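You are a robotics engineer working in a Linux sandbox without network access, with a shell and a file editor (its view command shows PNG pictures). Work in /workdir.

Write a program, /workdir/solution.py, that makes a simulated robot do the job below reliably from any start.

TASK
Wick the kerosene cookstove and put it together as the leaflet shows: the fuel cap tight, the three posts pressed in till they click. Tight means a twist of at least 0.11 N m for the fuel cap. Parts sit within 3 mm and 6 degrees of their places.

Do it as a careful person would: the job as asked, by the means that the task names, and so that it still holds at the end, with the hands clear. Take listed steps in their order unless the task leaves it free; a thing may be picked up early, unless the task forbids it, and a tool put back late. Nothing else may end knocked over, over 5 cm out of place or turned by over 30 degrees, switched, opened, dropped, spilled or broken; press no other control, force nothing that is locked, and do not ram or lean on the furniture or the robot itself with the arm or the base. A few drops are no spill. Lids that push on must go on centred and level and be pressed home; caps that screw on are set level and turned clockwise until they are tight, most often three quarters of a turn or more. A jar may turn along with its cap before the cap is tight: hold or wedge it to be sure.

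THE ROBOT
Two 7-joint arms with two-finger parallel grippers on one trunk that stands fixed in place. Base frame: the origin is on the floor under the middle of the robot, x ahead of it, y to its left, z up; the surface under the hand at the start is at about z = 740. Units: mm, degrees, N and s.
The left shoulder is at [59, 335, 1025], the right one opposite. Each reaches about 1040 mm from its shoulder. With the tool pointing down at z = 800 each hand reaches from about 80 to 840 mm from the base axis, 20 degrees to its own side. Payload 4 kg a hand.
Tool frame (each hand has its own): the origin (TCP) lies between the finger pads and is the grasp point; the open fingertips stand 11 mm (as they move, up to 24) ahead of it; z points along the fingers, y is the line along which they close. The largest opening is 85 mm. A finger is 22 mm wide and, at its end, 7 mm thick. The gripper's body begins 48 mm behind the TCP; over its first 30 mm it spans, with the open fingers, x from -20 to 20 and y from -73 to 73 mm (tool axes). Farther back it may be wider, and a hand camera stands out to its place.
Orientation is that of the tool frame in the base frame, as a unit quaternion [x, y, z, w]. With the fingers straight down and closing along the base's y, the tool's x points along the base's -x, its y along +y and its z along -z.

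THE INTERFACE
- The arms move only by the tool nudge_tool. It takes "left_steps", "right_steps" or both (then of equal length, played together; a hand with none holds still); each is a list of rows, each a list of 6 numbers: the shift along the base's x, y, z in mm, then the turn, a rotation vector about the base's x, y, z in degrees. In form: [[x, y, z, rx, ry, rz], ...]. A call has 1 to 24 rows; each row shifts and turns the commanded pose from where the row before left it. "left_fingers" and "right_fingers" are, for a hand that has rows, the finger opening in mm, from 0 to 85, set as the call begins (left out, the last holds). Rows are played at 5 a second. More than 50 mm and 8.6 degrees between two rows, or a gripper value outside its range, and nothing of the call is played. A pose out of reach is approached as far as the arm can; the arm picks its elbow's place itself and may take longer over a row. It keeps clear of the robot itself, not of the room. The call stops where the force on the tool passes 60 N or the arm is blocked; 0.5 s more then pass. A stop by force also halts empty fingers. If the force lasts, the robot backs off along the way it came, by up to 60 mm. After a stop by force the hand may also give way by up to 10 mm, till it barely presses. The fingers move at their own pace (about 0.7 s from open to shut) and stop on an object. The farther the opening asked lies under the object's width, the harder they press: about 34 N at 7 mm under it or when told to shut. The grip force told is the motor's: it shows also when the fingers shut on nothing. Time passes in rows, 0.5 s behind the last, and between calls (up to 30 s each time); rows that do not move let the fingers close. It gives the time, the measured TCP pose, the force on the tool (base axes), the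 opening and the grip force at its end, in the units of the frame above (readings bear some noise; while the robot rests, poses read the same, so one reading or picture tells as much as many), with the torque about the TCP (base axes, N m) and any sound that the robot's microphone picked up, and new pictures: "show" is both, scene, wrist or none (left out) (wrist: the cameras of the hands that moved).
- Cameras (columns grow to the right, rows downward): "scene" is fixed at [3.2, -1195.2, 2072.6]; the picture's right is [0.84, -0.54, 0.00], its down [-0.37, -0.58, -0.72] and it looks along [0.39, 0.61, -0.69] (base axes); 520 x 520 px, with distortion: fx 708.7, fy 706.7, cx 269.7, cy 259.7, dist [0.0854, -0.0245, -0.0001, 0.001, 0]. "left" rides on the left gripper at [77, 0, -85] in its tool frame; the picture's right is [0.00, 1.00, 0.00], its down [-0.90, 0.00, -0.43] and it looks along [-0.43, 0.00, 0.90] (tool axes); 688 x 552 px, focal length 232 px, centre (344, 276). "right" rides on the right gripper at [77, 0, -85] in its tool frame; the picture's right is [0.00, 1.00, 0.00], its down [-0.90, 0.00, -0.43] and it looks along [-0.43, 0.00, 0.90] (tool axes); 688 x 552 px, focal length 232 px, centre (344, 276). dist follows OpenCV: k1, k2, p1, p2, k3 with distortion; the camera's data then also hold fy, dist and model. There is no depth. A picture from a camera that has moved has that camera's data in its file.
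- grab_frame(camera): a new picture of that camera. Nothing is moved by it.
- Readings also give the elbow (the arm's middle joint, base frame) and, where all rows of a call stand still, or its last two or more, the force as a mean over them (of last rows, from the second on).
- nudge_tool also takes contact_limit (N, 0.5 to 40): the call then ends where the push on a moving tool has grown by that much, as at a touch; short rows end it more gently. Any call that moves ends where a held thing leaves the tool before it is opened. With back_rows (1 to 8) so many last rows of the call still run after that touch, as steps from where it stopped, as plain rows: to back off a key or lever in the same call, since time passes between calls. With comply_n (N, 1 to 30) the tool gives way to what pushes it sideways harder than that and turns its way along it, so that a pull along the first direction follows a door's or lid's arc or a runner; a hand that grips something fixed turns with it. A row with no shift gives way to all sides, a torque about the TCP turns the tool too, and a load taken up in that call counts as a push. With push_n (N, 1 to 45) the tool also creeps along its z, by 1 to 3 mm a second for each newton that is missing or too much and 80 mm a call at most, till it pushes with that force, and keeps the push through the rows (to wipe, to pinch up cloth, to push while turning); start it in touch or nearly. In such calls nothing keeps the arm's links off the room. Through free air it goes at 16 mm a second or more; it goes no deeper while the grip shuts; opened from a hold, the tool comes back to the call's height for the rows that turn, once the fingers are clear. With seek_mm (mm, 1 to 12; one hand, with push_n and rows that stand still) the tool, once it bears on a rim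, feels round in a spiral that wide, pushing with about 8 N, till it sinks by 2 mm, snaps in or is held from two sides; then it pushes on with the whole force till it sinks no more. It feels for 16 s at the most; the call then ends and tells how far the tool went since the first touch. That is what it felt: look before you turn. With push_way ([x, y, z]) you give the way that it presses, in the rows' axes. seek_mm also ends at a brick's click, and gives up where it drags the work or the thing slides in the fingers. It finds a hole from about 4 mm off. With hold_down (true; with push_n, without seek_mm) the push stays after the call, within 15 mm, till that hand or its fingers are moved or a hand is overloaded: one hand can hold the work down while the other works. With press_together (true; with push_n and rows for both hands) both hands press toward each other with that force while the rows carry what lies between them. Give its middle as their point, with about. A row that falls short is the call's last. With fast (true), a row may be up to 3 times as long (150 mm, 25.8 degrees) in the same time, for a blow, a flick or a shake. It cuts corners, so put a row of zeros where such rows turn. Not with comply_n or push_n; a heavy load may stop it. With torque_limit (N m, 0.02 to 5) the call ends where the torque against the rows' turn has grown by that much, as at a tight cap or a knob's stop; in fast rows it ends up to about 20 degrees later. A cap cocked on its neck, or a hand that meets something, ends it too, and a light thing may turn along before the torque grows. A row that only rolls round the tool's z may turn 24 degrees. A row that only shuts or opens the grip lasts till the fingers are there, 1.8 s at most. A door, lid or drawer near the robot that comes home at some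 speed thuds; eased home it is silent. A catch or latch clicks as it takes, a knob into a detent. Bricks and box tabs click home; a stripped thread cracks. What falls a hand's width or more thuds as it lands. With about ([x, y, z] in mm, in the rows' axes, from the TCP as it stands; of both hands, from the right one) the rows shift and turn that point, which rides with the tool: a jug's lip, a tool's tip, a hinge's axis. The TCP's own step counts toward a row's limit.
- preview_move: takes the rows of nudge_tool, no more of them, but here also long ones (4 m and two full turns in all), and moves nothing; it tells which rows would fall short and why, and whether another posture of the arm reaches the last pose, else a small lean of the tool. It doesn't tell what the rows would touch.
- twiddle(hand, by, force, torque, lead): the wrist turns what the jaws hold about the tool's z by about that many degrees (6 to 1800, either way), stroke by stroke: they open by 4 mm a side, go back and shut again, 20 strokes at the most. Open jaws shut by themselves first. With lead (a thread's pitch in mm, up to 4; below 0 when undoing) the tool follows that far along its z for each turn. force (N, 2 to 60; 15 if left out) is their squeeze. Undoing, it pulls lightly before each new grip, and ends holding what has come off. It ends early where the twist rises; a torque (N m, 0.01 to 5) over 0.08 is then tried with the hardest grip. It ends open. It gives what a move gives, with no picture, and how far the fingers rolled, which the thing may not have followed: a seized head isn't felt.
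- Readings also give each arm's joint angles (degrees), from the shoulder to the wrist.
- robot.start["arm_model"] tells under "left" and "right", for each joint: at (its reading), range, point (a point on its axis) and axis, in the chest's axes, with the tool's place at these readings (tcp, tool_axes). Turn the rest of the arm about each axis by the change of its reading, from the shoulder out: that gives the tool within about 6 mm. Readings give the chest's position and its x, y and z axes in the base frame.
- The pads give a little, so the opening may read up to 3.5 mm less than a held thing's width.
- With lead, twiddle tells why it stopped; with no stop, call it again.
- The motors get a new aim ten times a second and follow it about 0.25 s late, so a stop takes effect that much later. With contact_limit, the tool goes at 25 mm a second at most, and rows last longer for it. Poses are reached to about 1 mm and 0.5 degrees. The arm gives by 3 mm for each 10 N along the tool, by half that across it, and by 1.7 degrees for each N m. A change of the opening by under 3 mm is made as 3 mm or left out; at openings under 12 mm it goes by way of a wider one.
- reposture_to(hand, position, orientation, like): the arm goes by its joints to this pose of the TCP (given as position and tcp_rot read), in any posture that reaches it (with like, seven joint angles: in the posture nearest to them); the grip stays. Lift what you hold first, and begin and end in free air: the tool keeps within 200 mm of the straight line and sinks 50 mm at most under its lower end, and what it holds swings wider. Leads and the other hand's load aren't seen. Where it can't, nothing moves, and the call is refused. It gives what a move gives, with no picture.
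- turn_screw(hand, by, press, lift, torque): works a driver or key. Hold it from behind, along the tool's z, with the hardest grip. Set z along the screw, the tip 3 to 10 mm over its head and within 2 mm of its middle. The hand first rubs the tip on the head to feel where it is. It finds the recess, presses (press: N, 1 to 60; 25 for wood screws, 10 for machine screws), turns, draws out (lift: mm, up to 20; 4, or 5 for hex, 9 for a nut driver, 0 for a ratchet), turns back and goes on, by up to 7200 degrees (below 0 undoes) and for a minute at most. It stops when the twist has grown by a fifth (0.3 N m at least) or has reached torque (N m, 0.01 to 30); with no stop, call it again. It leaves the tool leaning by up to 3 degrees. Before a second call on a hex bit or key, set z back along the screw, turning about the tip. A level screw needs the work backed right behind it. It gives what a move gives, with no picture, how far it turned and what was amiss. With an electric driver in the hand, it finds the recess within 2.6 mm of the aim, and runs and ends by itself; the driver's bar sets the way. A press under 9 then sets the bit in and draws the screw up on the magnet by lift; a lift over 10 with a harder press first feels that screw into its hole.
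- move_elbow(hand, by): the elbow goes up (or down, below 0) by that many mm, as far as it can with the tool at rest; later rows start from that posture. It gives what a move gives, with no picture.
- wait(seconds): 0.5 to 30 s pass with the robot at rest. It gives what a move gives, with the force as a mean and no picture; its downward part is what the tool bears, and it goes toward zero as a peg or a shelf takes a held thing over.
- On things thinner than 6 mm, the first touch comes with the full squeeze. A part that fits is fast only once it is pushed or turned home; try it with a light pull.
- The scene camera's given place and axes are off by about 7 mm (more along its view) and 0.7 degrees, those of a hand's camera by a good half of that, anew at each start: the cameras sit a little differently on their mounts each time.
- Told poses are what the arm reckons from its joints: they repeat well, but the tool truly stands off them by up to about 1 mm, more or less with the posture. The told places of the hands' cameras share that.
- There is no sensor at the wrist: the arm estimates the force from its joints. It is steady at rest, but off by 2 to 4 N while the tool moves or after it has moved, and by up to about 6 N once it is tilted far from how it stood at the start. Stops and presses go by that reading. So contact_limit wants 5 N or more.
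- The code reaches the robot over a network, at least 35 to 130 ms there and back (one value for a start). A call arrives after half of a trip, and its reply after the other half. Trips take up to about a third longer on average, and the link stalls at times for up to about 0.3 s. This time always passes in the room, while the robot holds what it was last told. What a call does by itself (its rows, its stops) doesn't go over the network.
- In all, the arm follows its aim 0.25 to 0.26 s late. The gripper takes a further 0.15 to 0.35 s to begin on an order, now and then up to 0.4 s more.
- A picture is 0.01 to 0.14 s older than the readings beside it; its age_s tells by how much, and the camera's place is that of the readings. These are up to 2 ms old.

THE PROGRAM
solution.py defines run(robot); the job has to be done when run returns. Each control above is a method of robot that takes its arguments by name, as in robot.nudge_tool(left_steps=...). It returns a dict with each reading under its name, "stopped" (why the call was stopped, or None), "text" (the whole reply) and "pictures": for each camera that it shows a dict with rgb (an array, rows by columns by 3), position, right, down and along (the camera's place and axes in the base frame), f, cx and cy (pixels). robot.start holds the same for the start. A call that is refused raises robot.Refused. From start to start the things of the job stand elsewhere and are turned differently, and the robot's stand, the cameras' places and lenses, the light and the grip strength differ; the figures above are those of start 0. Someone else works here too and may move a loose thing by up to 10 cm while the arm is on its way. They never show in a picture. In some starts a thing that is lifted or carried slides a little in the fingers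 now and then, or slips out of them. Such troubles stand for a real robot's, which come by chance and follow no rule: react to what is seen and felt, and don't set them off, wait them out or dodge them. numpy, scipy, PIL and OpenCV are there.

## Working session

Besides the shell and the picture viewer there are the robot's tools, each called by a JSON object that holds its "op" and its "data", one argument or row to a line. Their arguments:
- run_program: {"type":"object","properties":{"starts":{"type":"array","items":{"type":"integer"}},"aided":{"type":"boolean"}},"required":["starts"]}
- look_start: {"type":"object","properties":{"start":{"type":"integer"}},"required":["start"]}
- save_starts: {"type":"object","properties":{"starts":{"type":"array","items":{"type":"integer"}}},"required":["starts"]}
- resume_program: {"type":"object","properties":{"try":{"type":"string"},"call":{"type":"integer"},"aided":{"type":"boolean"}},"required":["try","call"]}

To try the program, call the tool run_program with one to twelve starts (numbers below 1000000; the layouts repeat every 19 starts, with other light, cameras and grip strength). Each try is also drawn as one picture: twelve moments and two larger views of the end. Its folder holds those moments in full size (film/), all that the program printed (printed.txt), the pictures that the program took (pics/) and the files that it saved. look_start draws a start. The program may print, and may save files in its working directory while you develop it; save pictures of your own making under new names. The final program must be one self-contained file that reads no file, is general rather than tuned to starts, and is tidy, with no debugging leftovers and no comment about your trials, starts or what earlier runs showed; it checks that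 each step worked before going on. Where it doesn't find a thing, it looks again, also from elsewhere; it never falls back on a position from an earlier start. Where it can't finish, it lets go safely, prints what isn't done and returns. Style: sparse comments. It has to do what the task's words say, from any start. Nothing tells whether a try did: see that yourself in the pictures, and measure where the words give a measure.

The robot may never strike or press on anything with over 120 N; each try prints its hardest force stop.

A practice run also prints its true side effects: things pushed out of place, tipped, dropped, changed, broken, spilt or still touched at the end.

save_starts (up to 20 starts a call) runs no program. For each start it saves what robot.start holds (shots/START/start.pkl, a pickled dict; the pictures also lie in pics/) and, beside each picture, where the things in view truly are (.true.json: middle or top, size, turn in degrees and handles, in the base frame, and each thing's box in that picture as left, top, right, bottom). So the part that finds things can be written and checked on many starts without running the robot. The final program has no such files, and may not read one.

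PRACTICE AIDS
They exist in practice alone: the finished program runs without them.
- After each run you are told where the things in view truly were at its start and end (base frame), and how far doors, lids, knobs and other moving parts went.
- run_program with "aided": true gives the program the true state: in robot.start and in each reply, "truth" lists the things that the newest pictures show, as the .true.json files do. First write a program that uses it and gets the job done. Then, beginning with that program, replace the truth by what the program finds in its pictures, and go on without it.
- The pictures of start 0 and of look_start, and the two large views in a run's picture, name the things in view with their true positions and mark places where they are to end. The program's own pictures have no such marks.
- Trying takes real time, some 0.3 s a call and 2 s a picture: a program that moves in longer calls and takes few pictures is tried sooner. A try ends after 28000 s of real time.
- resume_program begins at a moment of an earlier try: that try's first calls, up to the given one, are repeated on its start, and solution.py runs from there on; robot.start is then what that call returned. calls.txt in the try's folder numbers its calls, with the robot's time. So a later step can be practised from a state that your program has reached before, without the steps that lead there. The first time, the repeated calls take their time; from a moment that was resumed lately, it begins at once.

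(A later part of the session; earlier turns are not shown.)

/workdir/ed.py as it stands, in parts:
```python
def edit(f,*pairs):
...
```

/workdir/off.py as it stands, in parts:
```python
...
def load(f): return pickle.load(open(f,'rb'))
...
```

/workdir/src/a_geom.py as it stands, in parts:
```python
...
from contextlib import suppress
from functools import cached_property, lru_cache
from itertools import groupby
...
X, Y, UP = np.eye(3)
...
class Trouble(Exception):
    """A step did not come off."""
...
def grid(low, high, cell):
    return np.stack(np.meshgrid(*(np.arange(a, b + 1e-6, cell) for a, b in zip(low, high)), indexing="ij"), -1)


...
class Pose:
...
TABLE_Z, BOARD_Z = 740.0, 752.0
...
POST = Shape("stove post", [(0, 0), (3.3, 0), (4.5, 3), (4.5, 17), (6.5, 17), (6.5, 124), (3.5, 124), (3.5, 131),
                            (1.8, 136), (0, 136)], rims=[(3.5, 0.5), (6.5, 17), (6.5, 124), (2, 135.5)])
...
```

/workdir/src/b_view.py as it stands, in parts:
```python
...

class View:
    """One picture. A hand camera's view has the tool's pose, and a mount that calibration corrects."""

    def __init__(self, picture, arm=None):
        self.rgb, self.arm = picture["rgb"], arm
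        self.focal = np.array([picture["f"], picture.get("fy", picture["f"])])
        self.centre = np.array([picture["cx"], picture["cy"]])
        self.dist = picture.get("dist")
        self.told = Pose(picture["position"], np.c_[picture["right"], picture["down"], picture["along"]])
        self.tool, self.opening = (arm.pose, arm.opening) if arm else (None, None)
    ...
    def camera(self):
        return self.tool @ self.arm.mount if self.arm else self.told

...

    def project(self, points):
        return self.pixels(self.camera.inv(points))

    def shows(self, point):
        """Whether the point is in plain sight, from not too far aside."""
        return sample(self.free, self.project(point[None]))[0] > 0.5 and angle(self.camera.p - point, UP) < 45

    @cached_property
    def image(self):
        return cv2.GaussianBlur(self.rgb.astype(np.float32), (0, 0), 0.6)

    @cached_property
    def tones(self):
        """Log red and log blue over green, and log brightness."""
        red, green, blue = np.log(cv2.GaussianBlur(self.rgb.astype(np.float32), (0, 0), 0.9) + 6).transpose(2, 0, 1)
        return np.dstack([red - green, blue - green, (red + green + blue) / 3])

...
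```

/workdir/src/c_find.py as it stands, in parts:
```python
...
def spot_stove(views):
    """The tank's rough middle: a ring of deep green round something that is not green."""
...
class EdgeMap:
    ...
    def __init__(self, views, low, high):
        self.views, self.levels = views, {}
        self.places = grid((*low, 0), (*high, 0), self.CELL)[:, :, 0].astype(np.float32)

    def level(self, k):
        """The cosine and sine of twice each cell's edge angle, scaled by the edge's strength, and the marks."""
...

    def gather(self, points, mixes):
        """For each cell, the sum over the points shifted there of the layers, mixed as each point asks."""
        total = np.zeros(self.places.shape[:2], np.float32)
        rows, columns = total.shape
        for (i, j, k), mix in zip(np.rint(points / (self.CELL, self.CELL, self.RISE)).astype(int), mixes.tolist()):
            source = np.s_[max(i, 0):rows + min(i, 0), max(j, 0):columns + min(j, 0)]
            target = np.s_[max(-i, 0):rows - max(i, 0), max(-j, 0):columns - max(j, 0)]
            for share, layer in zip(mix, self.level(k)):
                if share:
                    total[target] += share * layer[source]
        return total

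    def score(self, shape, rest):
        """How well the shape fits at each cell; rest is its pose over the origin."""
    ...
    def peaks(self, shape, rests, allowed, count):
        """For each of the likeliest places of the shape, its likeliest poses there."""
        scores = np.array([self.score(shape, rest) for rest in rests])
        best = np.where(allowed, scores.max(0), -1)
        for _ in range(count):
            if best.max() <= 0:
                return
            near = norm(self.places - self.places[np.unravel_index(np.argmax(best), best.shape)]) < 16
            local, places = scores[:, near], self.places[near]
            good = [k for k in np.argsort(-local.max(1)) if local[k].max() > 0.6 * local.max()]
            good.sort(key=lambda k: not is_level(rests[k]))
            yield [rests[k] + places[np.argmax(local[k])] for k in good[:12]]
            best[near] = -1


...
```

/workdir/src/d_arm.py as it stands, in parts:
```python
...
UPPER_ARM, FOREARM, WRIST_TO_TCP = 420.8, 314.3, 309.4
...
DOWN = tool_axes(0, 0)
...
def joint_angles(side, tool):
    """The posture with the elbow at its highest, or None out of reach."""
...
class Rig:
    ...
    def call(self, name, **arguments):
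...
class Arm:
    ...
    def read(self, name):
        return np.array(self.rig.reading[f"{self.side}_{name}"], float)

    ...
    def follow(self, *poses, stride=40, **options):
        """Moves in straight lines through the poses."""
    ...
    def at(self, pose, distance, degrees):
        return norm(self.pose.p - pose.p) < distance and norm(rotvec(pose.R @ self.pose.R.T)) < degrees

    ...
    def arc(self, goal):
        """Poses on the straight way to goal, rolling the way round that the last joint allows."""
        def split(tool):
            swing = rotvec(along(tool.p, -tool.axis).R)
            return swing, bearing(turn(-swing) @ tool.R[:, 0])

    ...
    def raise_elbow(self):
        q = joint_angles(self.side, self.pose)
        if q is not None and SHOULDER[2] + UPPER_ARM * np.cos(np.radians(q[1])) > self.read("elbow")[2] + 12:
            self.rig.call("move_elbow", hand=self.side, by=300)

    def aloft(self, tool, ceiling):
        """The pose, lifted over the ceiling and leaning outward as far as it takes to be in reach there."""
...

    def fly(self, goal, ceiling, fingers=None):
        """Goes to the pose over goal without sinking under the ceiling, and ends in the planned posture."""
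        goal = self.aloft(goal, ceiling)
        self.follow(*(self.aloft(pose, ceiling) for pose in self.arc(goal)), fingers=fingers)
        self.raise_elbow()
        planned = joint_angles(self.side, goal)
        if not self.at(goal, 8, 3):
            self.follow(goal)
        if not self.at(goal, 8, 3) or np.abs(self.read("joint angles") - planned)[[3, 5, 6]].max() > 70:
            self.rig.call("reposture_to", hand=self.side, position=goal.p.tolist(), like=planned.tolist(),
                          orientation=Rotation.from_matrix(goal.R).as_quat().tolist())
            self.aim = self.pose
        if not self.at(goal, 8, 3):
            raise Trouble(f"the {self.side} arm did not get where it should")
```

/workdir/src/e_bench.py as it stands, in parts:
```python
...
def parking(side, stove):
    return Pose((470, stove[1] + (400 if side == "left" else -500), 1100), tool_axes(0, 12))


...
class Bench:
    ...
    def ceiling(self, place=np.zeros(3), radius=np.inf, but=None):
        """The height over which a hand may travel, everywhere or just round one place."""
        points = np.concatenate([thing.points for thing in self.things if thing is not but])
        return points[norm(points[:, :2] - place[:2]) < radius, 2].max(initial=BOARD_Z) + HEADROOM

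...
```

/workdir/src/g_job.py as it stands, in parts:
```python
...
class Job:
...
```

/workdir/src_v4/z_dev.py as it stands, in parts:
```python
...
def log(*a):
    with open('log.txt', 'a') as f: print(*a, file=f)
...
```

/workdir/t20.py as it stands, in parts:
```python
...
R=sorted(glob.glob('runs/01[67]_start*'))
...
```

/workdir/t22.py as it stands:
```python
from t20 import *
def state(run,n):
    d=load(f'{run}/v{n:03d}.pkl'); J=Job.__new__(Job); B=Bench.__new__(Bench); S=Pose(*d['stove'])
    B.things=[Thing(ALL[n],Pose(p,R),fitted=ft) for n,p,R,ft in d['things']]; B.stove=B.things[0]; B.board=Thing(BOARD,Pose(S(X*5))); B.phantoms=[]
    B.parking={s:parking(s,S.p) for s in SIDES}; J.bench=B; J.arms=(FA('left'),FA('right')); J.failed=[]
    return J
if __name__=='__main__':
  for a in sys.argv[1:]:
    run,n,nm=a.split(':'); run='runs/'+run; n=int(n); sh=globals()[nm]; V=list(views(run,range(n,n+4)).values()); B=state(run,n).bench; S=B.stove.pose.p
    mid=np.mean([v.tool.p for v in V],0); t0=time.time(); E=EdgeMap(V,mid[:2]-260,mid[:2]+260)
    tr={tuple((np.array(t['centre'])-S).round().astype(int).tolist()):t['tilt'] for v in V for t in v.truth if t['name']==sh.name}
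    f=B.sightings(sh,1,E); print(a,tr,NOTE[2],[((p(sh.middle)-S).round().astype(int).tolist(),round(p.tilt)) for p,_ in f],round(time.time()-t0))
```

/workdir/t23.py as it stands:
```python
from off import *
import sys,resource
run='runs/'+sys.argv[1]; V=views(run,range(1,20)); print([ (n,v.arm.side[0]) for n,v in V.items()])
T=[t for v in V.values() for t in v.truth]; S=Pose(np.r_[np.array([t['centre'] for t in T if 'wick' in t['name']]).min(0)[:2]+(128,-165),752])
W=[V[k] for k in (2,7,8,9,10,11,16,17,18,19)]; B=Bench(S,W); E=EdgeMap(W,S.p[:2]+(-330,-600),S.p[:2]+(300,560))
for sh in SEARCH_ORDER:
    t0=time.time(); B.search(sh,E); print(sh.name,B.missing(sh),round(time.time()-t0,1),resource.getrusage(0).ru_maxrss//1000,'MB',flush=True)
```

```bash
cd /workdir && python - <<'E'
import re,glob,numpy as np
for f in sorted(glob.glob('runs/01[6-9]*/log.txt')+glob.glob('runs/02*/log.txt')):
    Q={'l':[],'r':[]}; rep=0
    for l in open(f):
        m=re.match(r'(\d+) (\w+) ([lr]) .* q \[([^\]]*)\]',l)
        if m and m[4]: Q[m[3]].append([int(x) for x in m[4].split(',')]); rep+=m[2]=='repos'
    print(f[5:16],rep,*[f"{h} q1 {q[:,0].min()}..{q[:,0].max()} q2 {q[:,1].min()} q3 {q[:,2].min()}..{q[:,2].max()} |" for h,q in ((h,np.array(Q[h])) for h in 'lr')])
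E
grep -E '^[0-9]+ [a-z_]+ l ' runs/021_start81/log.txt | sed -E 's/^([0-9]+) ([a-z_]+) l ([0-9]+).* \([0-9.]*\) (\[[^]]*\]).* q (\[[^]]*\]).*/\1 \2 \3 \4 \5/; s/\.[0-9]//g; s/,//g; s/nudge //' | awk '$1>165 && $1<227' | awk 'NR%2==1' | head -30; python -c "
import pickle;m=pickle.load(open('runs/008_start0/start.pkl','rb'))['arm_model']['left'] if 0 else None" ; python - <<'E'
import pickle,glob
d=pickle.load(open(glob.glob('/workdir/shots/*/start.pkl')[0],'rb')); m=d['arm_model']['left']
print([j['range'] for j in (m['joints'] if 'joints' in m else m.values())] if isinstance(m,dict) else m)
E
```

```text
016_start21 0 l q1 -25..54 q2 5 q3 -37..36 | r q1 -38..71 q2 10 q3 -39..53 |
016_start22 0 l q1 3..59 q2 0 q3 -25..38 | r q1 -55..50 q2 0 q3 -41..54 |
016_start25 0 l q1 -23..47 q2 0 q3 -48..25 | r q1 -44..70 q2 1 q3 -45..37 |
016_start31 0 l q1 -31..46 q2 6 q3 -49..36 | r q1 -41..72 q2 7 q3 -36..46 |
016_start42 0 l q1 -33..57 q2 0 q3 -47..40 | r q1 -26..49 q2 0 q3 -43..45 |
016_start45 0 l q1 -21..62 q2 0 q3 -32..23 | r q1 -25..43 q2 0 q3 -41..22 |
017_start46 0 l q1 -30..36 q2 6 q3 -41..29 | r q1 -38..54 q2 4 q3 -34..38 |
017_start48 0 l q1 -17..60 q2 4 q3 -34..46 | r q1 -44..47 q2 10 q3 -26..48 |
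017_start49 0 l q1 -24..76 q2 4 q3 -41..31 | r q1 -39..39 q2 7 q3 -38..15 |
017_start52 0 l q1 -21..55 q2 4 q3 -37..38 | r q1 -39..58 q2 6 q3 -27..37 |
166 2 [584 90 935] [173 -69 86 67 71 101 -73]
168 move_ 0 [541 273 937] [156 -29 152 94 -1 54 76]
171 1 [542 271 864] [151 -37 144 100 9 43 68]
173 1 [546 259 819] [153 -43 144 102 15 37 63]
175 1 [545 259 819] [153 -43 144 102 15 37 62]
177 9 [706 91 980] [175 -60 103 54 66 84 -32]
179 2 [706 91 932] [173 -63 105 60 68 79 -36]
182 22 [706 91 879] [173 -66 107 64 71 74 -39]
184 3 [706 91 901] [173 -65 106 62 70 76 -37]
187 9 [580 241 938] [158 -46 112 90 59 76 -101]
189 3 [580 241 871] [169 -41 138 95 49 56 -96]
192 12 [590 251 819] [167 -48 136 96 59 54 -103]
194 1 [590 251 819] [167 -48 136 96 59 54 -103]
196 16 [698 68 980] [175 -62 103 47 56 84 18]
198 2 [697 68 932] [173 -65 104 54 57 79 15]
201 22 [697 68 879] [171 -68 106 59 60 73 13]
203 3 [697 69 901] [172 -67 105 57 59 75 14]
206 18 [537 286 939] [159 -33 129 97 44 66 -104]
208 3 [537 286 873] [165 -36 140 102 47 55 -108]
211 12 [545 299 819] [161 -45 135 104 59 54 -117]
213 1 [544 298 819] [162 -45 135 104 59 54 -118]
215 18 [697 118 980] [168 -63 98 52 58 85 19]
217 2 [697 119 932] [173 -53 134 57 27 67 31]
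220 1 [697 119 918] [172 -54 134 59 27 65 31]
222 1 [697 119 879] [172 -56 135 62 29 60 30]
224 2 [697 118 941] [172 -53 132 57 29 69 30]Traceback (most recent call last):
  File "<stdin>", line 7, in <module>
IndexError: too many indices for array: array is 1-dimensional, but 2 were indexed
Traceback (most recent call last):
  File "<stdin>", line 3, in <module>
TypeError: list indices must be integers or slices, not str
```

```bash
cd /workdir && grep -E '^[0-9]+ [a-z_]+ l ' runs/021_start81/log.txt | sed -E 's/^([0-9]+) ([a-z_]+) l ([0-9]+).* \([0-9.]*\) (\[[^]]*\]).* q (\[[^]]*\]).*/\1 \2 \3 \4 \5/; s/\.[0-9]//g; s/,//g; s/nudge //' | awk '$1<166' | tail -32 | paste - - ; python - <<'E'
import re,glob,numpy as np,pickle,resource
for f in sorted(glob.glob('runs/021*/log.txt')):
    Q={'l':[],'r':[]}; rep=0
    for l in open(f):
        m=re.match(r'(\d+) (\w+) ([lr]) .* q \[([^\]]*)\]',l)
        if m and m[4]: Q[m[3]].append([int(x) for x in m[4].split(',')]); rep+=m[2]=='repos'
    print(f[14:16],rep,*[f"{h} q1 {q[:,0].min()}..{q[:,0].max()} q2 {q[:,1].min()} q3 {q[:,2].min()}..{q[:,2].max()} |" for h,q in ((h,np.array(Q[h])) for h in 'lr')])
d=pickle.load(open(glob.glob('/workdir/shots/*/start.pkl')[0],'rb')); print([j['range'] for j in d['arm_model']['left']['joints']] if isinstance(d['arm_model']['left'],dict) and 'joints' in d['arm_model']['left'] and isinstance(d['arm_model']['left']['joints'][0],dict) else str(d['arm_model']['left'])[:700])
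exec(open('src/a_geom.py').read()); print(resource.getrusage(0).ru_maxrss//1000)
E
```

```text
133 1 [584 90 854] [171 -79 84 75 80 98 -27]	134 11 [584 89 855] [171 -76 88 74 77 95 -106]
135 1 [584 90 855] [171 -76 88 74 77 95 -106]	136 6 [584 90 855] [171 -80 82 74 82 99 -28]
137 1 [584 90 854] [171 -80 82 75 82 99 -27]	138 11 [585 90 855] [171 -77 87 74 78 96 -107]
139 1 [585 90 855] [171 -77 87 74 78 96 -107]	140 6 [585 89 855] [172 -80 81 74 83 100 -28]
141 1 [584 90 853] [171 -80 81 75 83 100 -28]	142 11 [584 91 855] [171 -75 89 74 76 94 -106]
143 1 [584 91 855] [171 -75 89 74 76 94 -106]	144 1 [585 90 855] [171 -75 89 74 76 94 -106]
145 6 [585 90 855] [171 -77 87 74 78 96 -81]	146 1 [586 90 855] [171 -77 87 74 78 96 -81]
147 4 [585 90 856] [171 -76 88 74 76 95 -106]	148 1 [585 90 856] [171 -76 88 74 76 95 -106]
149 1 [585 90 856] [171 -76 88 74 76 95 -106]	150 1 [585 90 855] [171 -76 88 74 77 95 -106]
151 3 [585 90 855] [171 -76 88 74 77 95 -104]	152 3 [585 90 855] [171 -76 88 74 77 95 -101]
153 3 [585 90 855] [171 -76 88 74 77 95 -98]	154 3 [585 90 855] [171 -77 87 74 78 96 -95]
155 3 [585 90 855] [171 -77 86 74 78 96 -92]	156 3 [585 90 855] [171 -77 86 74 78 96 -89]
157 3 [585 90 855] [171 -77 86 74 78 96 -86]	158 3 [585 90 855] [171 -77 86 74 78 96 -84]
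159 3 [585 90 855] [171 -77 86 75 78 96 -81]	160 3 [585 90 855] [171 -77 86 74 79 96 -78]
161 5 [585 91 855] [171 -77 86 75 79 96 -77]	162 1 [585 91 855] [171 -77 86 75 79 96 -77]
163 3 [584 90 880] [171 -75 85 73 77 98 -76]	164 2 [584 90 920] [172 -71 84 69 74 101 -74]
76 0 l q1 -22..80 q2 4 q3 -33..35 | r q1 -44..39 q2 7 q3 -33..26 |
77 0 l q1 -36..69 q2 6 q3 -73..35 | r q1 -15..42 q2 5 q3 -24..28 |
78 0 l q1 -19..59 q2 5 q3 -22..43 | r q1 -47..71 q2 9 q3 -40..57 |
79 0 l q1 2..59 q2 0 q3 -21..38 | r q1 -56..77 q2 0 q3 -46..48 |
80 0 l q1 -23..47 q2 0 q3 -33..19 | r q1 -38..59 q2 1 q3 -44..40 |
81 0 l q1 114..175 q2 -80 q3 65..165 | r q1 0..54 q2 4 q3 -13..40 |
82 0 l q1 -19..42 q2 0 q3 -36..17 | r q1 -3..56 q2 0 q3 -12..42 |
83 0 l q1 -23..61 q2 0 q3 -31..20 | r q1 -35..47 q2 0 q3 -39..27 |
84 0 l q1 -27..43 q2 6 q3 -35..42 | r q1 -23..51 q2 5 q3 -24..42 |
85 0 l q1 -19..50 q2 0 q3 -25..24 | r q1 -39..45 q2 1 q3 -46..21 |
86 0 l q1 -20..65 q2 4 q3 -41..56 | r q1 -48..45 q2 11 q3 -30..42 |
87 0 l q1 -24..75 q2 4 q3 -40..24 | r q1 -46..40 q2 7 q3 -45..18 |
{'at': [-14.22, 28.86, -47.93, 81.72, 21.53, 78.8, 145.66], 'range': [[-175.0, 175.0], [-126.0, 126.0], [-175.0, 175.0], [2.0, 145.0], [-175.0, 175.0], [-117.0, 117.0], [-175.0, 175.0]], 'point': [[60.0, 330.0, -128.4], [58.7, 335.2, 0.0], [155.6, 366.3, 184.2], [251.0, 386.1, 370.8], [417.0, 265.8, 332.6], [502.8, 207.2, 312.1], [502.9, 207.3, 144.6]], 'axis': [[0.0, 0.0, -1.0], [-0.2457, 0.9694, 0.0], [0.4679, 0.1186, 0.8758], [0.4656, 0.8092, -0.3583], [0.8107, -0.5524, -0.1939], [0.5634, 0.8262, 0.0019], [0.0013, 0.0014, -1.0]], 'slides': [False, False, False, False, False, False, False], 'tcp': [503.1, 207.5, 2.6], 'tool_axes': [[-1.0, -0.0009, -0.0013], [-0.0009, 1.0, 0.0014], [0.0013,
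86
```

```bash
cd /workdir && grep -E '^[0-9]+ [a-z_]+ l ' runs/021_start81/log.txt | sed -E 's/^([0-9]+) ([a-z_]+) l ([0-9]+).* \([0-9.]*\) (\[[^]]*\]).* q (\[[^]]*\]).*/\1 \2 \3 \4 \5/; s/\.[0-9]//g; s/,//g; s/nudge //' | head -22 | paste - -; python - <<'E'
import pickle,glob,numpy as np
rows=[]
for f in glob.glob('/workdir/shots/*/start.pkl'):
    d=pickle.load(open(f,'rb'))
    for h in('left','right'): rows.append((int(f.split('/')[-2]),h[0],np.round(d[h+'_position']).astype(int).tolist(),np.round(d[h+'_joint angles']).astype(int).tolist()))
print(len(rows)); 
for r in sorted(rows,key=lambda r:r[3][1])[:8]: print(r)
Q=np.array([r[3] for r in rows]); print(Q.min(0),Q.max(0))
E
```

```text
1 move_ 0 [448 307 1051] [136 -16 122 94 14 77 163]	4 23 [579 130 1052] [163 -22 130 91 25 50 -18]
6 1 [584 124 1050] [163 -24 129 90 27 50 -19]	7 move_ 0 [583 123 1050] [170 -21 139 90 20 49 -13]
9 12 [584 124 1051] [155 -30 111 90 41 57 49]	10 move_ 0 [584 123 1051] [167 -22 134 90 23 50 63]
12 4 [627 105 946] [170 -36 133 92 43 41 48]	13 move_ 0 [628 105 946] [173 -35 139 92 37 39 52]
15 23 [628 105 947] [171 -36 134 92 42 41 -111]	16 move_ 0 [628 105 947] [173 -35 139 91 38 39 -107]
18 12 [628 106 946] [164 -43 119 92 56 48 -40]	19 move_ 0 [628 106 946] [173 -35 139 91 37 39 -27]
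21 3 [627 106 1047] [167 -32 125 81 36 56 -24]	22 5 [644 290 1050] [151 -29 130 81 31 58 -24]
23 move_ 0 [644 290 1050] [167 -24 158 81 13 54 -11]	25 6 [644 489 1050] [135 -30 140 76 16 58 6]
27 5 [474 489 1050] [116 -12 137 97 4 61 20]	29 6 [474 289 1050] [136 -8 126 102 10 60 -13]
31 6 [469 490 1099] [116 -10 137 88 3 71 20]	91 12 [585 90 923] [175 -55 116 68 48 82 -53]
92 move_ 0 [585 91 923] [175 -55 116 69 47 82 -52]	93 2 [584 90 886] [175 -57 117 72 49 78 -54]
38
(1, 'l', [377, 264, 1126], [122, -31, 70, 92, 30, 98, 130])
(0, 'l', [395, 235, 1122], [-8, 6, -27, 87, 3, 88, 161])
(16, 'l', [404, 220, 1126], [-15, 9, -39, 84, 6, 89, 156])
(9, 'l', [450, 304, 1078], [-13, 12, -20, 88, 4, 81, 172])
(17, 'r', [431, -161, 1105], [0, 16, -33, 80, 9, 87, 147])
(14, 'l', [432, 155, 1111], [1, 16, -34, 78, 9, 88, 146])
(14, 'r', [423, -180, 1105], [-14, 16, -50, 82, 12, 87, 145])
(11, 'r', [410, -209, 1085], [-30, 17, -64, 89, 16, 83, 144])
[ -41  -31  -95   68  -22   76 -158] [122  44  70  93  42  98 172]
```

```bash
cd /workdir && cat > p3.py <<'E'
from ed import edit
edit('a_geom.py',("from functools import cached_property, lru_cache","from functools import lru_cache"))
edit('b_view.py',("    @cached_property\n","    @recent\n"),
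 ("class View:\n",'''def recent(method):
    """A property that is kept for the few objects that were asked last."""
    return property(lru_cache(5)(method))


class View:
'''))
edit('c_find.py',
 (("        self.views, self.levels = views, {}","    def gather"),
 '''        self.views, self.places = views, grid((*low, 0), (*high, 0), self.CELL)[:, :, 0].astype(np.float32)
        heights = np.arange(TABLE_Z, BOARD_Z + POST.height + self.RISE, self.RISE)
        self.levels = np.zeros((len(heights), 5, *self.places.shape[:2]), np.float32)
        for view in views:
            for layers, z in zip(self.levels, heights):
                layers += self.laid(view, z)
        for layers in self.levels:
            layers[:4] = [cv2.GaussianBlur(layer / (layers[4] + 0.02), (0, 0), 0.7) for layer in layers[:4]]

    def laid(self, view, z):
        """Weighted layers: the cosine and sine of twice the edges' angle by their strength, the marks, and 1."""
        to_camera, size = view.camera.inv, self.places.shape[1::-1]
        plane = np.c_[to_camera.R[:, 1::-1] * self.CELL, to_camera(self.places[0, 0] + UP * z)]
        warp = np.vstack([plane[:2] * view.focal[:, None] + np.outer(view.centre, plane[2]), plane[2]])
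        tones, marks, free = (cv2.warpPerspective(image, warp, size, flags=cv2.WARP_INVERSE_MAP | cv2.INTER_LINEAR)
                              for image in (view.tones, view.marks, view.free))
        gx, gy = (cv2.Sobel(tones, -1, *order, ksize=1) for order in ((0, 1), (1, 0)))
        xx, yy, xy = (cv2.transform(a * b, np.ones((1, 3))) for a, b in ((gx, gx), (gy, gy), (gx, gy)))
        ray = self.places + np.float32(UP * z - view.camera.p)
        steep = ray[..., 2] ** 2 / np.einsum("ijk,ijk->ij", ray, ray)
        weight = cv2.erode(free, None) * steep ** 2 * (ray @ np.float32(view.camera.axis) > 0)
        energy = xx + yy + 0.02
        return weight * np.array([(xx - yy) / energy, 2 * xy / energy, *marks.transpose(2, 0, 1), np.ones_like(xx)])

'''),
 ("        for (i, j, k), mix in zip(np.rint(points / (self.CELL, self.CELL, self.RISE)).astype(int), mixes.tolist()):",
  "        cells = np.rint((points - UP * TABLE_Z) / (self.CELL, self.CELL, self.RISE)).astype(int)\n        for (i, j, k), mix in zip(cells, mixes.tolist()):"),
 ("zip(mix, self.level(k))","zip(mix, self.levels[np.clip(k, 0, len(self.levels) - 1)])"),
 ("scores = np.array([self.score(shape, rest) for rest in rests])","scores = np.array([np.float16(self.score(shape, rest)) for rest in rests])"))
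edit('d_arm.py',
 (("    def fly(self",None),
 '''    def glide(self, goal, ceiling, fingers=None):
        """Goes to goal without sinking under the ceiling. Tells whether it got there, in the planned posture."""
        self.follow(*(self.aloft(pose, ceiling) for pose in self.arc(goal)), fingers=fingers)
        self.raise_elbow()
        if not self.at(goal, 8, 3):
            self.follow(goal)
        astray = np.abs(self.read("joint angles") - joint_angles(self.side, goal))[[3, 5, 6]].max() > 70
        return self.at(goal, 8, 3) and not astray

    def unwind(self, ceiling):
        """Takes up the planned kind of posture where the upper arm stands upright, so that the tool swings least."""
        home = self.aloft(Pose(self.shoulder + (FOREARM + 25, 0, UPPER_ARM - WRIST_TO_TCP), DOWN), ceiling)
        self.glide(home, ceiling)
        with suppress(Trouble):
            self.rig.call("reposture_to", hand=self.side, position=home.p.tolist(),
                          orientation=Rotation.from_matrix(home.R).as_quat().tolist(),
                          like=joint_angles(self.side, home).tolist())
        self.aim = self.pose

    def fly(self, goal, ceiling, fingers=None):
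        """Goes to the pose over goal. An arm that is turned back to front would run into its first joint's end."""
        goal = self.aloft(goal, ceiling)
        if self.read("joint angles")[1] < -4 or not self.glide(goal, ceiling, fingers):
            self.unwind(ceiling)
            self.glide(goal, ceiling, fingers)
        if not self.at(goal, 8, 3):
            raise Trouble(f"the {self.side} arm did not get where it should")
'''))
E
python p3.py; python t23.py 021_start82 | tail -8; python t22.py 020_start59:77:POST 020_start66:119:POST; cat > x_unw.py <<'E'


def run(robot):
    job = Job(robot); pictures = job.rig.reading["pictures"]
    middle, _ = spot_stove([View(pictures["scene"])] + [View(pictures[arm.side], arm) for arm in job.arms])
    for arm in job.arms:
        q0 = arm.read('joint angles'); arm.raise_elbow(); q1 = arm.read('joint angles'); arm.fly(parking(arm.side, middle), 0)
        print(arm.side, q0.round().astype(int), q1.round().astype(int), arm.read('joint angles').round().astype(int))
E
./build.sh x_unw.py
```

```text
burner casing 0 0.9 278 MB
pot ring 0 1.3 287 MB
wide flame sleeve 0 1.2 287 MB
narrow flame sleeve 0 0.8 287 MB
flame spreader 0 1.3 287 MB
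fuel cap 0 1.6 296 MB
wick 0 0.8 296 MB
stove post 0 0.5 296 MB
020_start59:77:POST {(-82, -139, 68): 0, (-109, -221, 68): 0} [0.56 0.33 0.31 0.3  0.22 0.1 ] [([-83, -138, 68], 0)] 3
020_start66:119:POST {(-71, -185, 7): 90, (139, 34, 7): 90} [0.64 0.64 0.22 0.21 0.21] [([139, 34, 7], 92), ([139, 34, 7], 92)] 3
1671 solution.py
```

{"op": "save_starts", "data": {
  "starts": [100,101,102,103,104,105,106,107,108,109,110,111,112,113,114,115,116,117,118,119]
}}

```text
shots/100: start.pkl, pics/000_scene.true.json, pics/000_right.true.json, pics/000_left.true.json
shots/101: start.pkl, pics/000_scene.true.json, pics/000_right.true.json, pics/000_left.true.json
shots/102: start.pkl, pics/000_scene.true.json, pics/000_right.true.json, pics/000_left.true.json
shots/103: start.pkl, pics/000_scene.true.json, pics/000_right.true.json, pics/000_left.true.json
shots/104: start.pkl, pics/000_scene.true.json, pics/000_right.true.json, pics/000_left.true.json
shots/105: start.pkl, pics/000_scene.true.json, pics/000_right.true.json, pics/000_left.true.json
shots/106: start.pkl, pics/000_scene.true.json, pics/000_right.true.json, pics/000_left.true.json
shots/107: start.pkl, pics/000_scene.true.json, pics/000_right.true.json, pics/000_left.true.json
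shots/108: start.pkl, pics/000_scene.true.json, pics/000_right.true.json, pics/000_left.true.json
shots/109: start.pkl, pics/000_scene.true.json, pics/000_right.true.json, pics/000_left.true.json
shots/110: start.pkl, pics/000_scene.true.json, pics/000_right.true.json, pics/000_left.true.json
shots/111: start.pkl, pics/000_scene.true.json, pics/000_right.true.json, pics/000_left.true.json
shots/112: start.pkl, pics/000_scene.true.json, pics/000_right.true.json, pics/000_left.true.json
shots/113: start.pkl, pics/000_scene.true.json, pics/000_right.true.json, pics/000_left.true.json
shots/114: start.pkl, pics/000_scene.true.json, pics/000_right.true.json, pics/000_left.true.json
shots/115: start.pkl, pics/000_scene.true.json, pics/000_right.true.json, pics/000_left.true.json
shots/116: start.pkl, pics/000_scene.true.json, pics/000_right.true.json, pics/000_left.true.json
shots/117: start.pkl, pics/000_scene.true.json, pics/000_right.true.json, pics/000_left.true.json
shots/118: start.pkl, pics/000_scene.true.json, pics/000_right.true.json, pics/000_left.true.json
shots/119: start.pkl, pics/000_scene.true.json, pics/000_right.true.json, pics/000_left.true.json
```

```bash
cd /workdir && cat build.sh && wc -l src/*.py && cat x_unw.py && python - <<'E'
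import pickle,glob,os
for d in sorted(glob.glob('shots/*'),key=lambda s:int(os.path.basename(s))):
    try: s=pickle.load(open(d+'/start.pkl','rb'))
    except Exception as e: print(d,e); continue
    l=s['left_joint angles']; r=s['right_joint angles']
    print(d,[round(x) for x in l],[round(x) for x in r])
E
```

```text
#!/bin/bash
# build.sh [extra dev files]; no args = final
cd /workdir
if [ $# -eq 0 ]; then cat src/[a-y]_*.py > solution.py; else cat src/[a-y]_*.py src/z_dev.py $(for f in "$@"; do [ -f $f ] && echo $f; done) > solution.py; fi
python -c "import ast;ast.parse(open('solution.py').read())" && wc -l solution.py
  278 src/a_geom.py
  200 src/b_view.py
  178 src/c_find.py
  197 src/d_arm.py
  142 src/e_bench.py
  158 src/f_plan.py
  453 src/g_job.py
   17 src/h_run.py
   40 src/z_dev.py
 1663 total


def run(robot):
    job = Job(robot); pictures = job.rig.reading["pictures"]
    middle, _ = spot_stove([View(pictures["scene"])] + [View(pictures[arm.side], arm) for arm in job.arms])
    for arm in job.arms:
        q0 = arm.read('joint angles'); arm.raise_elbow(); q1 = arm.read('joint angles'); arm.fly(parking(arm.side, middle), 0)
        print(arm.side, q0.round().astype(int), q1.round().astype(int), arm.read('joint angles').round().astype(int))
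shots/0 [-8, 6, -27, 87, 3, 88, 161] [2, 19, -37, 73, 11, 92, 143]
shots/1 [122, -31, 70, 92, 30, 98, 130] [4, 22, -37, 83, 13, 80, 139]
shots/2 [-40, 30, -95, 84, 30, 98, 129] [1, 21, -41, 76, 14, 88, 140]
shots/3 [-14, 29, -48, 82, 22, 79, 146] [-37, 35, -82, 82, 34, 92, 139]
shots/4 [-39, 44, -77, 80, 42, 88, 146] [20, 23, -19, 78, 8, 80, 141]
shots/5 [19, 19, 40, 85, -12, 80, -158] [18, 22, -22, 68, 8, 91, 142]
shots/6 [-6, 24, -32, 79, 12, 80, 154] [0, 18, -36, 80, 10, 86, 144]
shots/7 [-24, 18, -41, 90, 12, 76, 161] [-4, 17, -40, 77, 11, 90, 145]
shots/8 [39, 24, 66, 79, -22, 91, -156] [21, 23, -17, 74, 7, 84, 142]
shots/9 [-13, 12, -20, 88, 4, 81, 172] [9, 22, -30, 84, 11, 77, 141]
shots/10 [0, 29, -33, 77, 15, 78, 148] [-24, 18, -61, 88, 16, 83, 143]
shots/11 [-10, 21, -50, 88, 16, 79, 140] [-30, 17, -64, 89, 16, 83, 144]
shots/12 [-34, 22, -58, 87, 19, 81, 155] [14, 21, -25, 75, 9, 86, 142]
shots/13 [-9, 29, -44, 77, 20, 82, 146] [-12, 30, -47, 81, 22, 79, 144]
shots/14 [1, 16, -34, 78, 9, 88, 146] [-14, 16, -50, 82, 12, 87, 145]
shots/15 [21, 27, 44, 79, -18, 82, -157] [7, 20, -31, 79, 10, 84, 143]
shots/16 [-15, 9, -39, 84, 6, 89, 156] [15, 22, -24, 79, 9, 81, 141]
shots/17 [-39, 28, -70, 87, 26, 84, 148] [0, 16, -33, 80, 9, 87, 147]
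shots/18 [-41, 17, -55, 93, 14, 78, 164] [-6, 25, 38, 74, -15, 86, -137]
shots/100 [51, 12, 64, 88, -11, 86, -167] [19, 21, -18, 79, 7, 80, 143]
shots/101 [-35, 36, -81, 83, 36, 90, 137] [0, 20, -39, 82, 13, 82, 141]
shots/102 [-44, 41, -93, 88, 41, 93, 133] [1, 22, -40, 83, 14, 80, 138]
shots/103 [124, -49, 64, 91, 45, 109, 128] [40, 17, -5, 81, 2, 82, 136]
shots/104 [5, 8, -15, 89, 2, 84, 160] [15, 21, -23, 78, 8, 83, 142]
shots/105 [-18, 26, -47, 84, 19, 79, 150] [-11, 19, -49, 83, 14, 84, 142]
shots/106 [0, 12, -28, 82, 6, 87, 152] [-6, 20, -44, 87, 14, 79, 141]
shots/107 [-13, 20, -31, 88, 10, 75, 161] [20, 22, -19, 71, 7, 88, 142]
shots/108 [-7, 24, -34, 79, 13, 81, 153] [-28, 29, -64, 83, 26, 84, 144]
shots/109 [-9, 24, -34, 82, 13, 78, 154] [-38, 19, -75, 90, 19, 85, 142]
shots/110 [-10, 18, -26, 88, 8, 75, 163] [-5, 31, -42, 76, 20, 81, 144]
shots/111 [130, -30, 92, 84, 31, 94, 145] [10, 24, -31, 82, 12, 78, 138]
shots/112 [-13, 25, -42, 81, 17, 80, 151] [-21, 32, -61, 81, 28, 83, 141]
shots/113 [16, 20, 42, 85, -13, 80, -154] [-6, 25, 39, 72, -15, 88, -137]
shots/114 [-29, 35, -72, 84, 33, 85, 138] [-20, 29, -55, 82, 24, 81, 145]
shots/115 [-34, 27, -84, 86, 27, 91, 131] [22, 24, -18, 76, 7, 80, 140]
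shots/116 [7, 8, -13, 90, 2, 82, 160] [2, 16, -31, 81, 8, 85, 148]
shots/117 [-6, 27, -38, 80, 17, 78, 149] [-30, 30, -68, 80, 28, 88, 144]
shots/118 [-50, 29, -84, 84, 29, 92, 148] [20, 22, -20, 68, 7, 91, 142]
shots/119 [124, -43, 76, 94, 41, 96, 133] [7, 20, -32, 79, 11, 84, 142]
```

```bash
cd /workdir && cat src/d_arm.py
```

```text
# ---------------------------------------------------------------- the arms

SHOULDER = np.array([60, -330, 1025.0])
UPPER_ARM, FOREARM, WRIST_TO_TCP = 420.8, 314.3, 309.4
MIRROR = {"left": np.array([1, -1.0, 1]), "right": np.ones(3)}
DOWN = tool_axes(0, 0)

# What a hand holds, with its pose in the tool frame.
Load = namedtuple("Load", "shape pose grasp")


def riding_points(opening, load):
    return np.concatenate([hand_points(opening)] + ([load.pose(load.shape.skin[::5])] if load else []))


def raised(tool, points, ceiling):
    """The tool, lifted as far as needed for the points that ride with it to be over the ceiling."""
    return tool + UP * max(0, ceiling - tool(points)[:, 2].min())


def wrapped(degrees):
    return (degrees + 180) % 360 - 180


def joint_angles(side, tool):
    """The posture with the elbow at its highest, or None out of reach."""
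    p, x, z = np.array([tool.p, tool.R[:, 0], tool.axis]) * MIRROR[side]
    wrist = p - WRIST_TO_TCP * z - SHOULDER
    span = norm(wrist)
    if not 270 < span < 722:
        return None
    aim = wrist / span
    cos = (UPPER_ARM ** 2 + span ** 2 - FOREARM ** 2) / (2 * UPPER_ARM * span)
    upper = aim * cos + unit(UP - aim * aim[2]) * np.sqrt(1 - cos ** 2)
    fore = (wrist - UPPER_ARM * upper) / FOREARM
    hinge, knuckle = unit(cross(UP, aim)), unit(cross(fore, z))

    def between(a, b, axis):
        return np.degrees(np.arctan2(cross(a, b) @ axis, a @ b))

    return np.array([bearing(aim), between(UP, upper, hinge), 0, between(upper, fore, hinge),
                     -between(hinge, knuckle, fore), between(fore, z, knuckle), -between(cross(z, knuckle), x, z)])


def strain(side, tool):
    """0 for an easy posture, about 1 near a limit or a singularity, infinite beyond."""
    q = joint_angles(side, tool)
    if q is None:
        return np.inf
    shares = np.clip([(65 - q[3]) / 38, (q[3] - 115) / 22, (45 - q[5]) / 27, (q[5] - 95) / 17,
                      (abs(q[4]) - 60) / 70, (abs(q[6]) - 70) / 85], 0, None)
    return np.inf if shares.max() > 1 else float(shares @ shares)


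class Rig:
    """The robot with its newest readings."""

    def __init__(self, robot):
        self.robot, self.reading, self.sounds = robot, dict(robot.start), ""
        self.arms = {side: Arm(self, side) for side in SIDES}

    def call(self, name, **arguments):
        try:
            reply = getattr(self.robot, name)(**arguments)
        except self.robot.Refused as refusal:
            raise Trouble(f"a call was refused ({refusal})") from refusal
        self.reading.update(reply)
        self.sounds += str(reply.get("heard", ""))
        return reply


class Arm:
    def __init__(self, rig, side):
        self.rig, self.side, self.load = rig, side, None
        self.shoulder = SHOULDER * MIRROR[side]
        self.aim = self.pose
        self.mount = self.pose.inv @ View(rig.reading["pictures"][side]).told

    def read(self, name):
        return np.array(self.rig.reading[f"{self.side}_{name}"], float)

    @property
    def pose(self):
        return Pose(self.read("position"), Rotation.from_quat(self.read("tcp_rot")).as_matrix())

    @property
    def opening(self):
        return float(self.read("opening"))

    def heading_to(self, point):
        return bearing(point - self.shoulder)

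    def view(self):
        return View(self.rig.call("grab_frame", camera=self.side)["pictures"][self.side], self)

    def play(self, rows, fingers=None, **options):
        """Tells whether the rows ran to their end, and keeps track of the commanded pose."""
        if fingers is not None:
            options[f"{self.side}_fingers"] = float(np.clip(fingers, 0, 85))
        rows = np.array(rows, float)
        for chunk in np.split(rows, range(24, len(rows), 24)):
            stopped = self.rig.call("nudge_tool", **{f"{self.side}_steps": chunk.tolist()}, **options)["stopped"]
            for row in chunk:
                self.aim = Pose(self.aim.p + row[:3], turn(row[3:]) @ self.aim.R)
            dev('aim', (self.pose.p - self.aim.p).round(1), rotvec(self.pose.R @ self.aim.R.T).round(1), quiet=True)
            if stopped or "push_n" in options:
                self.aim = self.pose
            elif chunk.any() and self.at(self.aim, 2.5, 2):
                self.aim = self.aim.toward(self.pose, 0.35)
            if self.load and self.opening < max(1.0, self.load.grasp.width - 5):
                shape, self.load = self.load.shape, None
                raise Slipped(f"the {shape.name} slipped out of the hand", shape, self.pose.p)
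            if stopped:
                return False
        return True

    def grip(self, opening):
        return self.play([np.zeros(6)], opening)

    def follow(self, *poses, stride=40, **options):
        """Moves in straight lines through the poses."""
        rows, last = [], self.aim
        for pose in poses:
            step = np.r_[pose.p - last.p, rotvec(pose.R @ last.R.T)]
            count = int(max(norm(step[:3]) / stride, norm(step[3:]) / 7.5)) + 1
            rows += [step / count] * count
            last = pose
        return self.play(rows, **options)

    def at(self, pose, distance, degrees):
        return norm(self.pose.p - pose.p) < distance and norm(rotvec(pose.R @ self.pose.R.T)) < degrees

    def settle(self, pose):
        for _ in range(2):
            if not self.at(pose, 0.8, 0.4):
                self.follow(pose)

    def arc(self, goal):
        """Poses on the straight way to goal, rolling the way round that the last joint allows."""
        def split(tool):
            swing = rotvec(along(tool.p, -tool.axis).R)
            return swing, bearing(turn(-swing) @ tool.R[:, 0])

        start, sign = self.pose, MIRROR[self.side][1]
        (swing0, roll0), (swing1, roll1) = split(start), split(goal)
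        near0 = self.heading_to(start.p) + sign * self.read("joint angles")[6]
        near1 = self.heading_to(goal.p) + sign * joint_angles(self.side, goal)[6]
        roll0, roll1 = near0 + wrapped(roll0 - near0), near1 + wrapped(roll1 - near1)
        count = int(max(norm(goal.p - start.p) / 38, np.hypot(norm(swing1 - swing0), roll1 - roll0) / 7)) + 1
        return [Pose(start.p + s * (goal.p - start.p),
                     turn(swing0 + s * (swing1 - swing0)) @ turn(UP * (roll0 + s * (roll1 - roll0))) @ DOWN)
                for s in np.arange(1, count + 1) / count]

    def raise_elbow(self):
        q = joint_angles(self.side, self.pose)
        if q is not None and SHOULDER[2] + UPPER_ARM * np.cos(np.radians(q[1])) > self.read("elbow")[2] + 12:
            self.rig.call("move_elbow", hand=self.side, by=300)

    def aloft(self, tool, ceiling):
        """The pose, lifted over the ceiling and leaning outward as far as it takes to be in reach there."""
        hinge, riding = unit(cross(tool.p - self.shoulder, UP)), riding_points(self.opening, self.load)
        for lean in range(0, 61, 4):
            pose = raised(tool.turned(hinge * lean, tool.p), riding, ceiling)
            q = joint_angles(self.side, pose)
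            if q is not None and q[3] > 27:
                return pose
        raise Trouble("a pose is out of reach")

    def glide(self, goal, ceiling, fingers=None):
        """Goes to goal without sinking under the ceiling. Tells whether it got there, in the planned posture."""
        self.follow(*(self.aloft(pose, ceiling) for pose in self.arc(goal)), fingers=fingers)
        self.raise_elbow()
        if not self.at(goal, 8, 3):
            self.follow(goal)
        astray = np.abs(self.read("joint angles") - joint_angles(self.side, goal))[[3, 5, 6]].max() > 70
        return self.at(goal, 8, 3) and not astray

    def unwind(self, ceiling):
        """Takes up the planned kind of posture where the upper arm stands upright, so that the tool swings least."""
        home = self.aloft(Pose(self.shoulder + (FOREARM + 25, 0, UPPER_ARM - WRIST_TO_TCP), DOWN), ceiling)
        self.glide(home, ceiling)
        with suppress(Trouble):
            self.rig.call("reposture_to", hand=self.side, position=home.p.tolist(),
                          orientation=Rotation.from_matrix(home.R).as_quat().tolist(),
                          like=joint_angles(self.side, home).tolist())
        self.aim = self.pose

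    def fly(self, goal, ceiling, fingers=None):
        """Goes to the pose over goal. An arm that is turned back to front would run into its first joint's end."""
        goal = self.aloft(goal, ceiling)
        if self.read("joint angles")[1] < -4 or not self.glide(goal, ceiling, fingers):
            self.unwind(ceiling)
            self.glide(goal, ceiling, fingers)
        if not self.at(goal, 8, 3):
            raise Trouble(f"the {self.side} arm did not get where it should")
```

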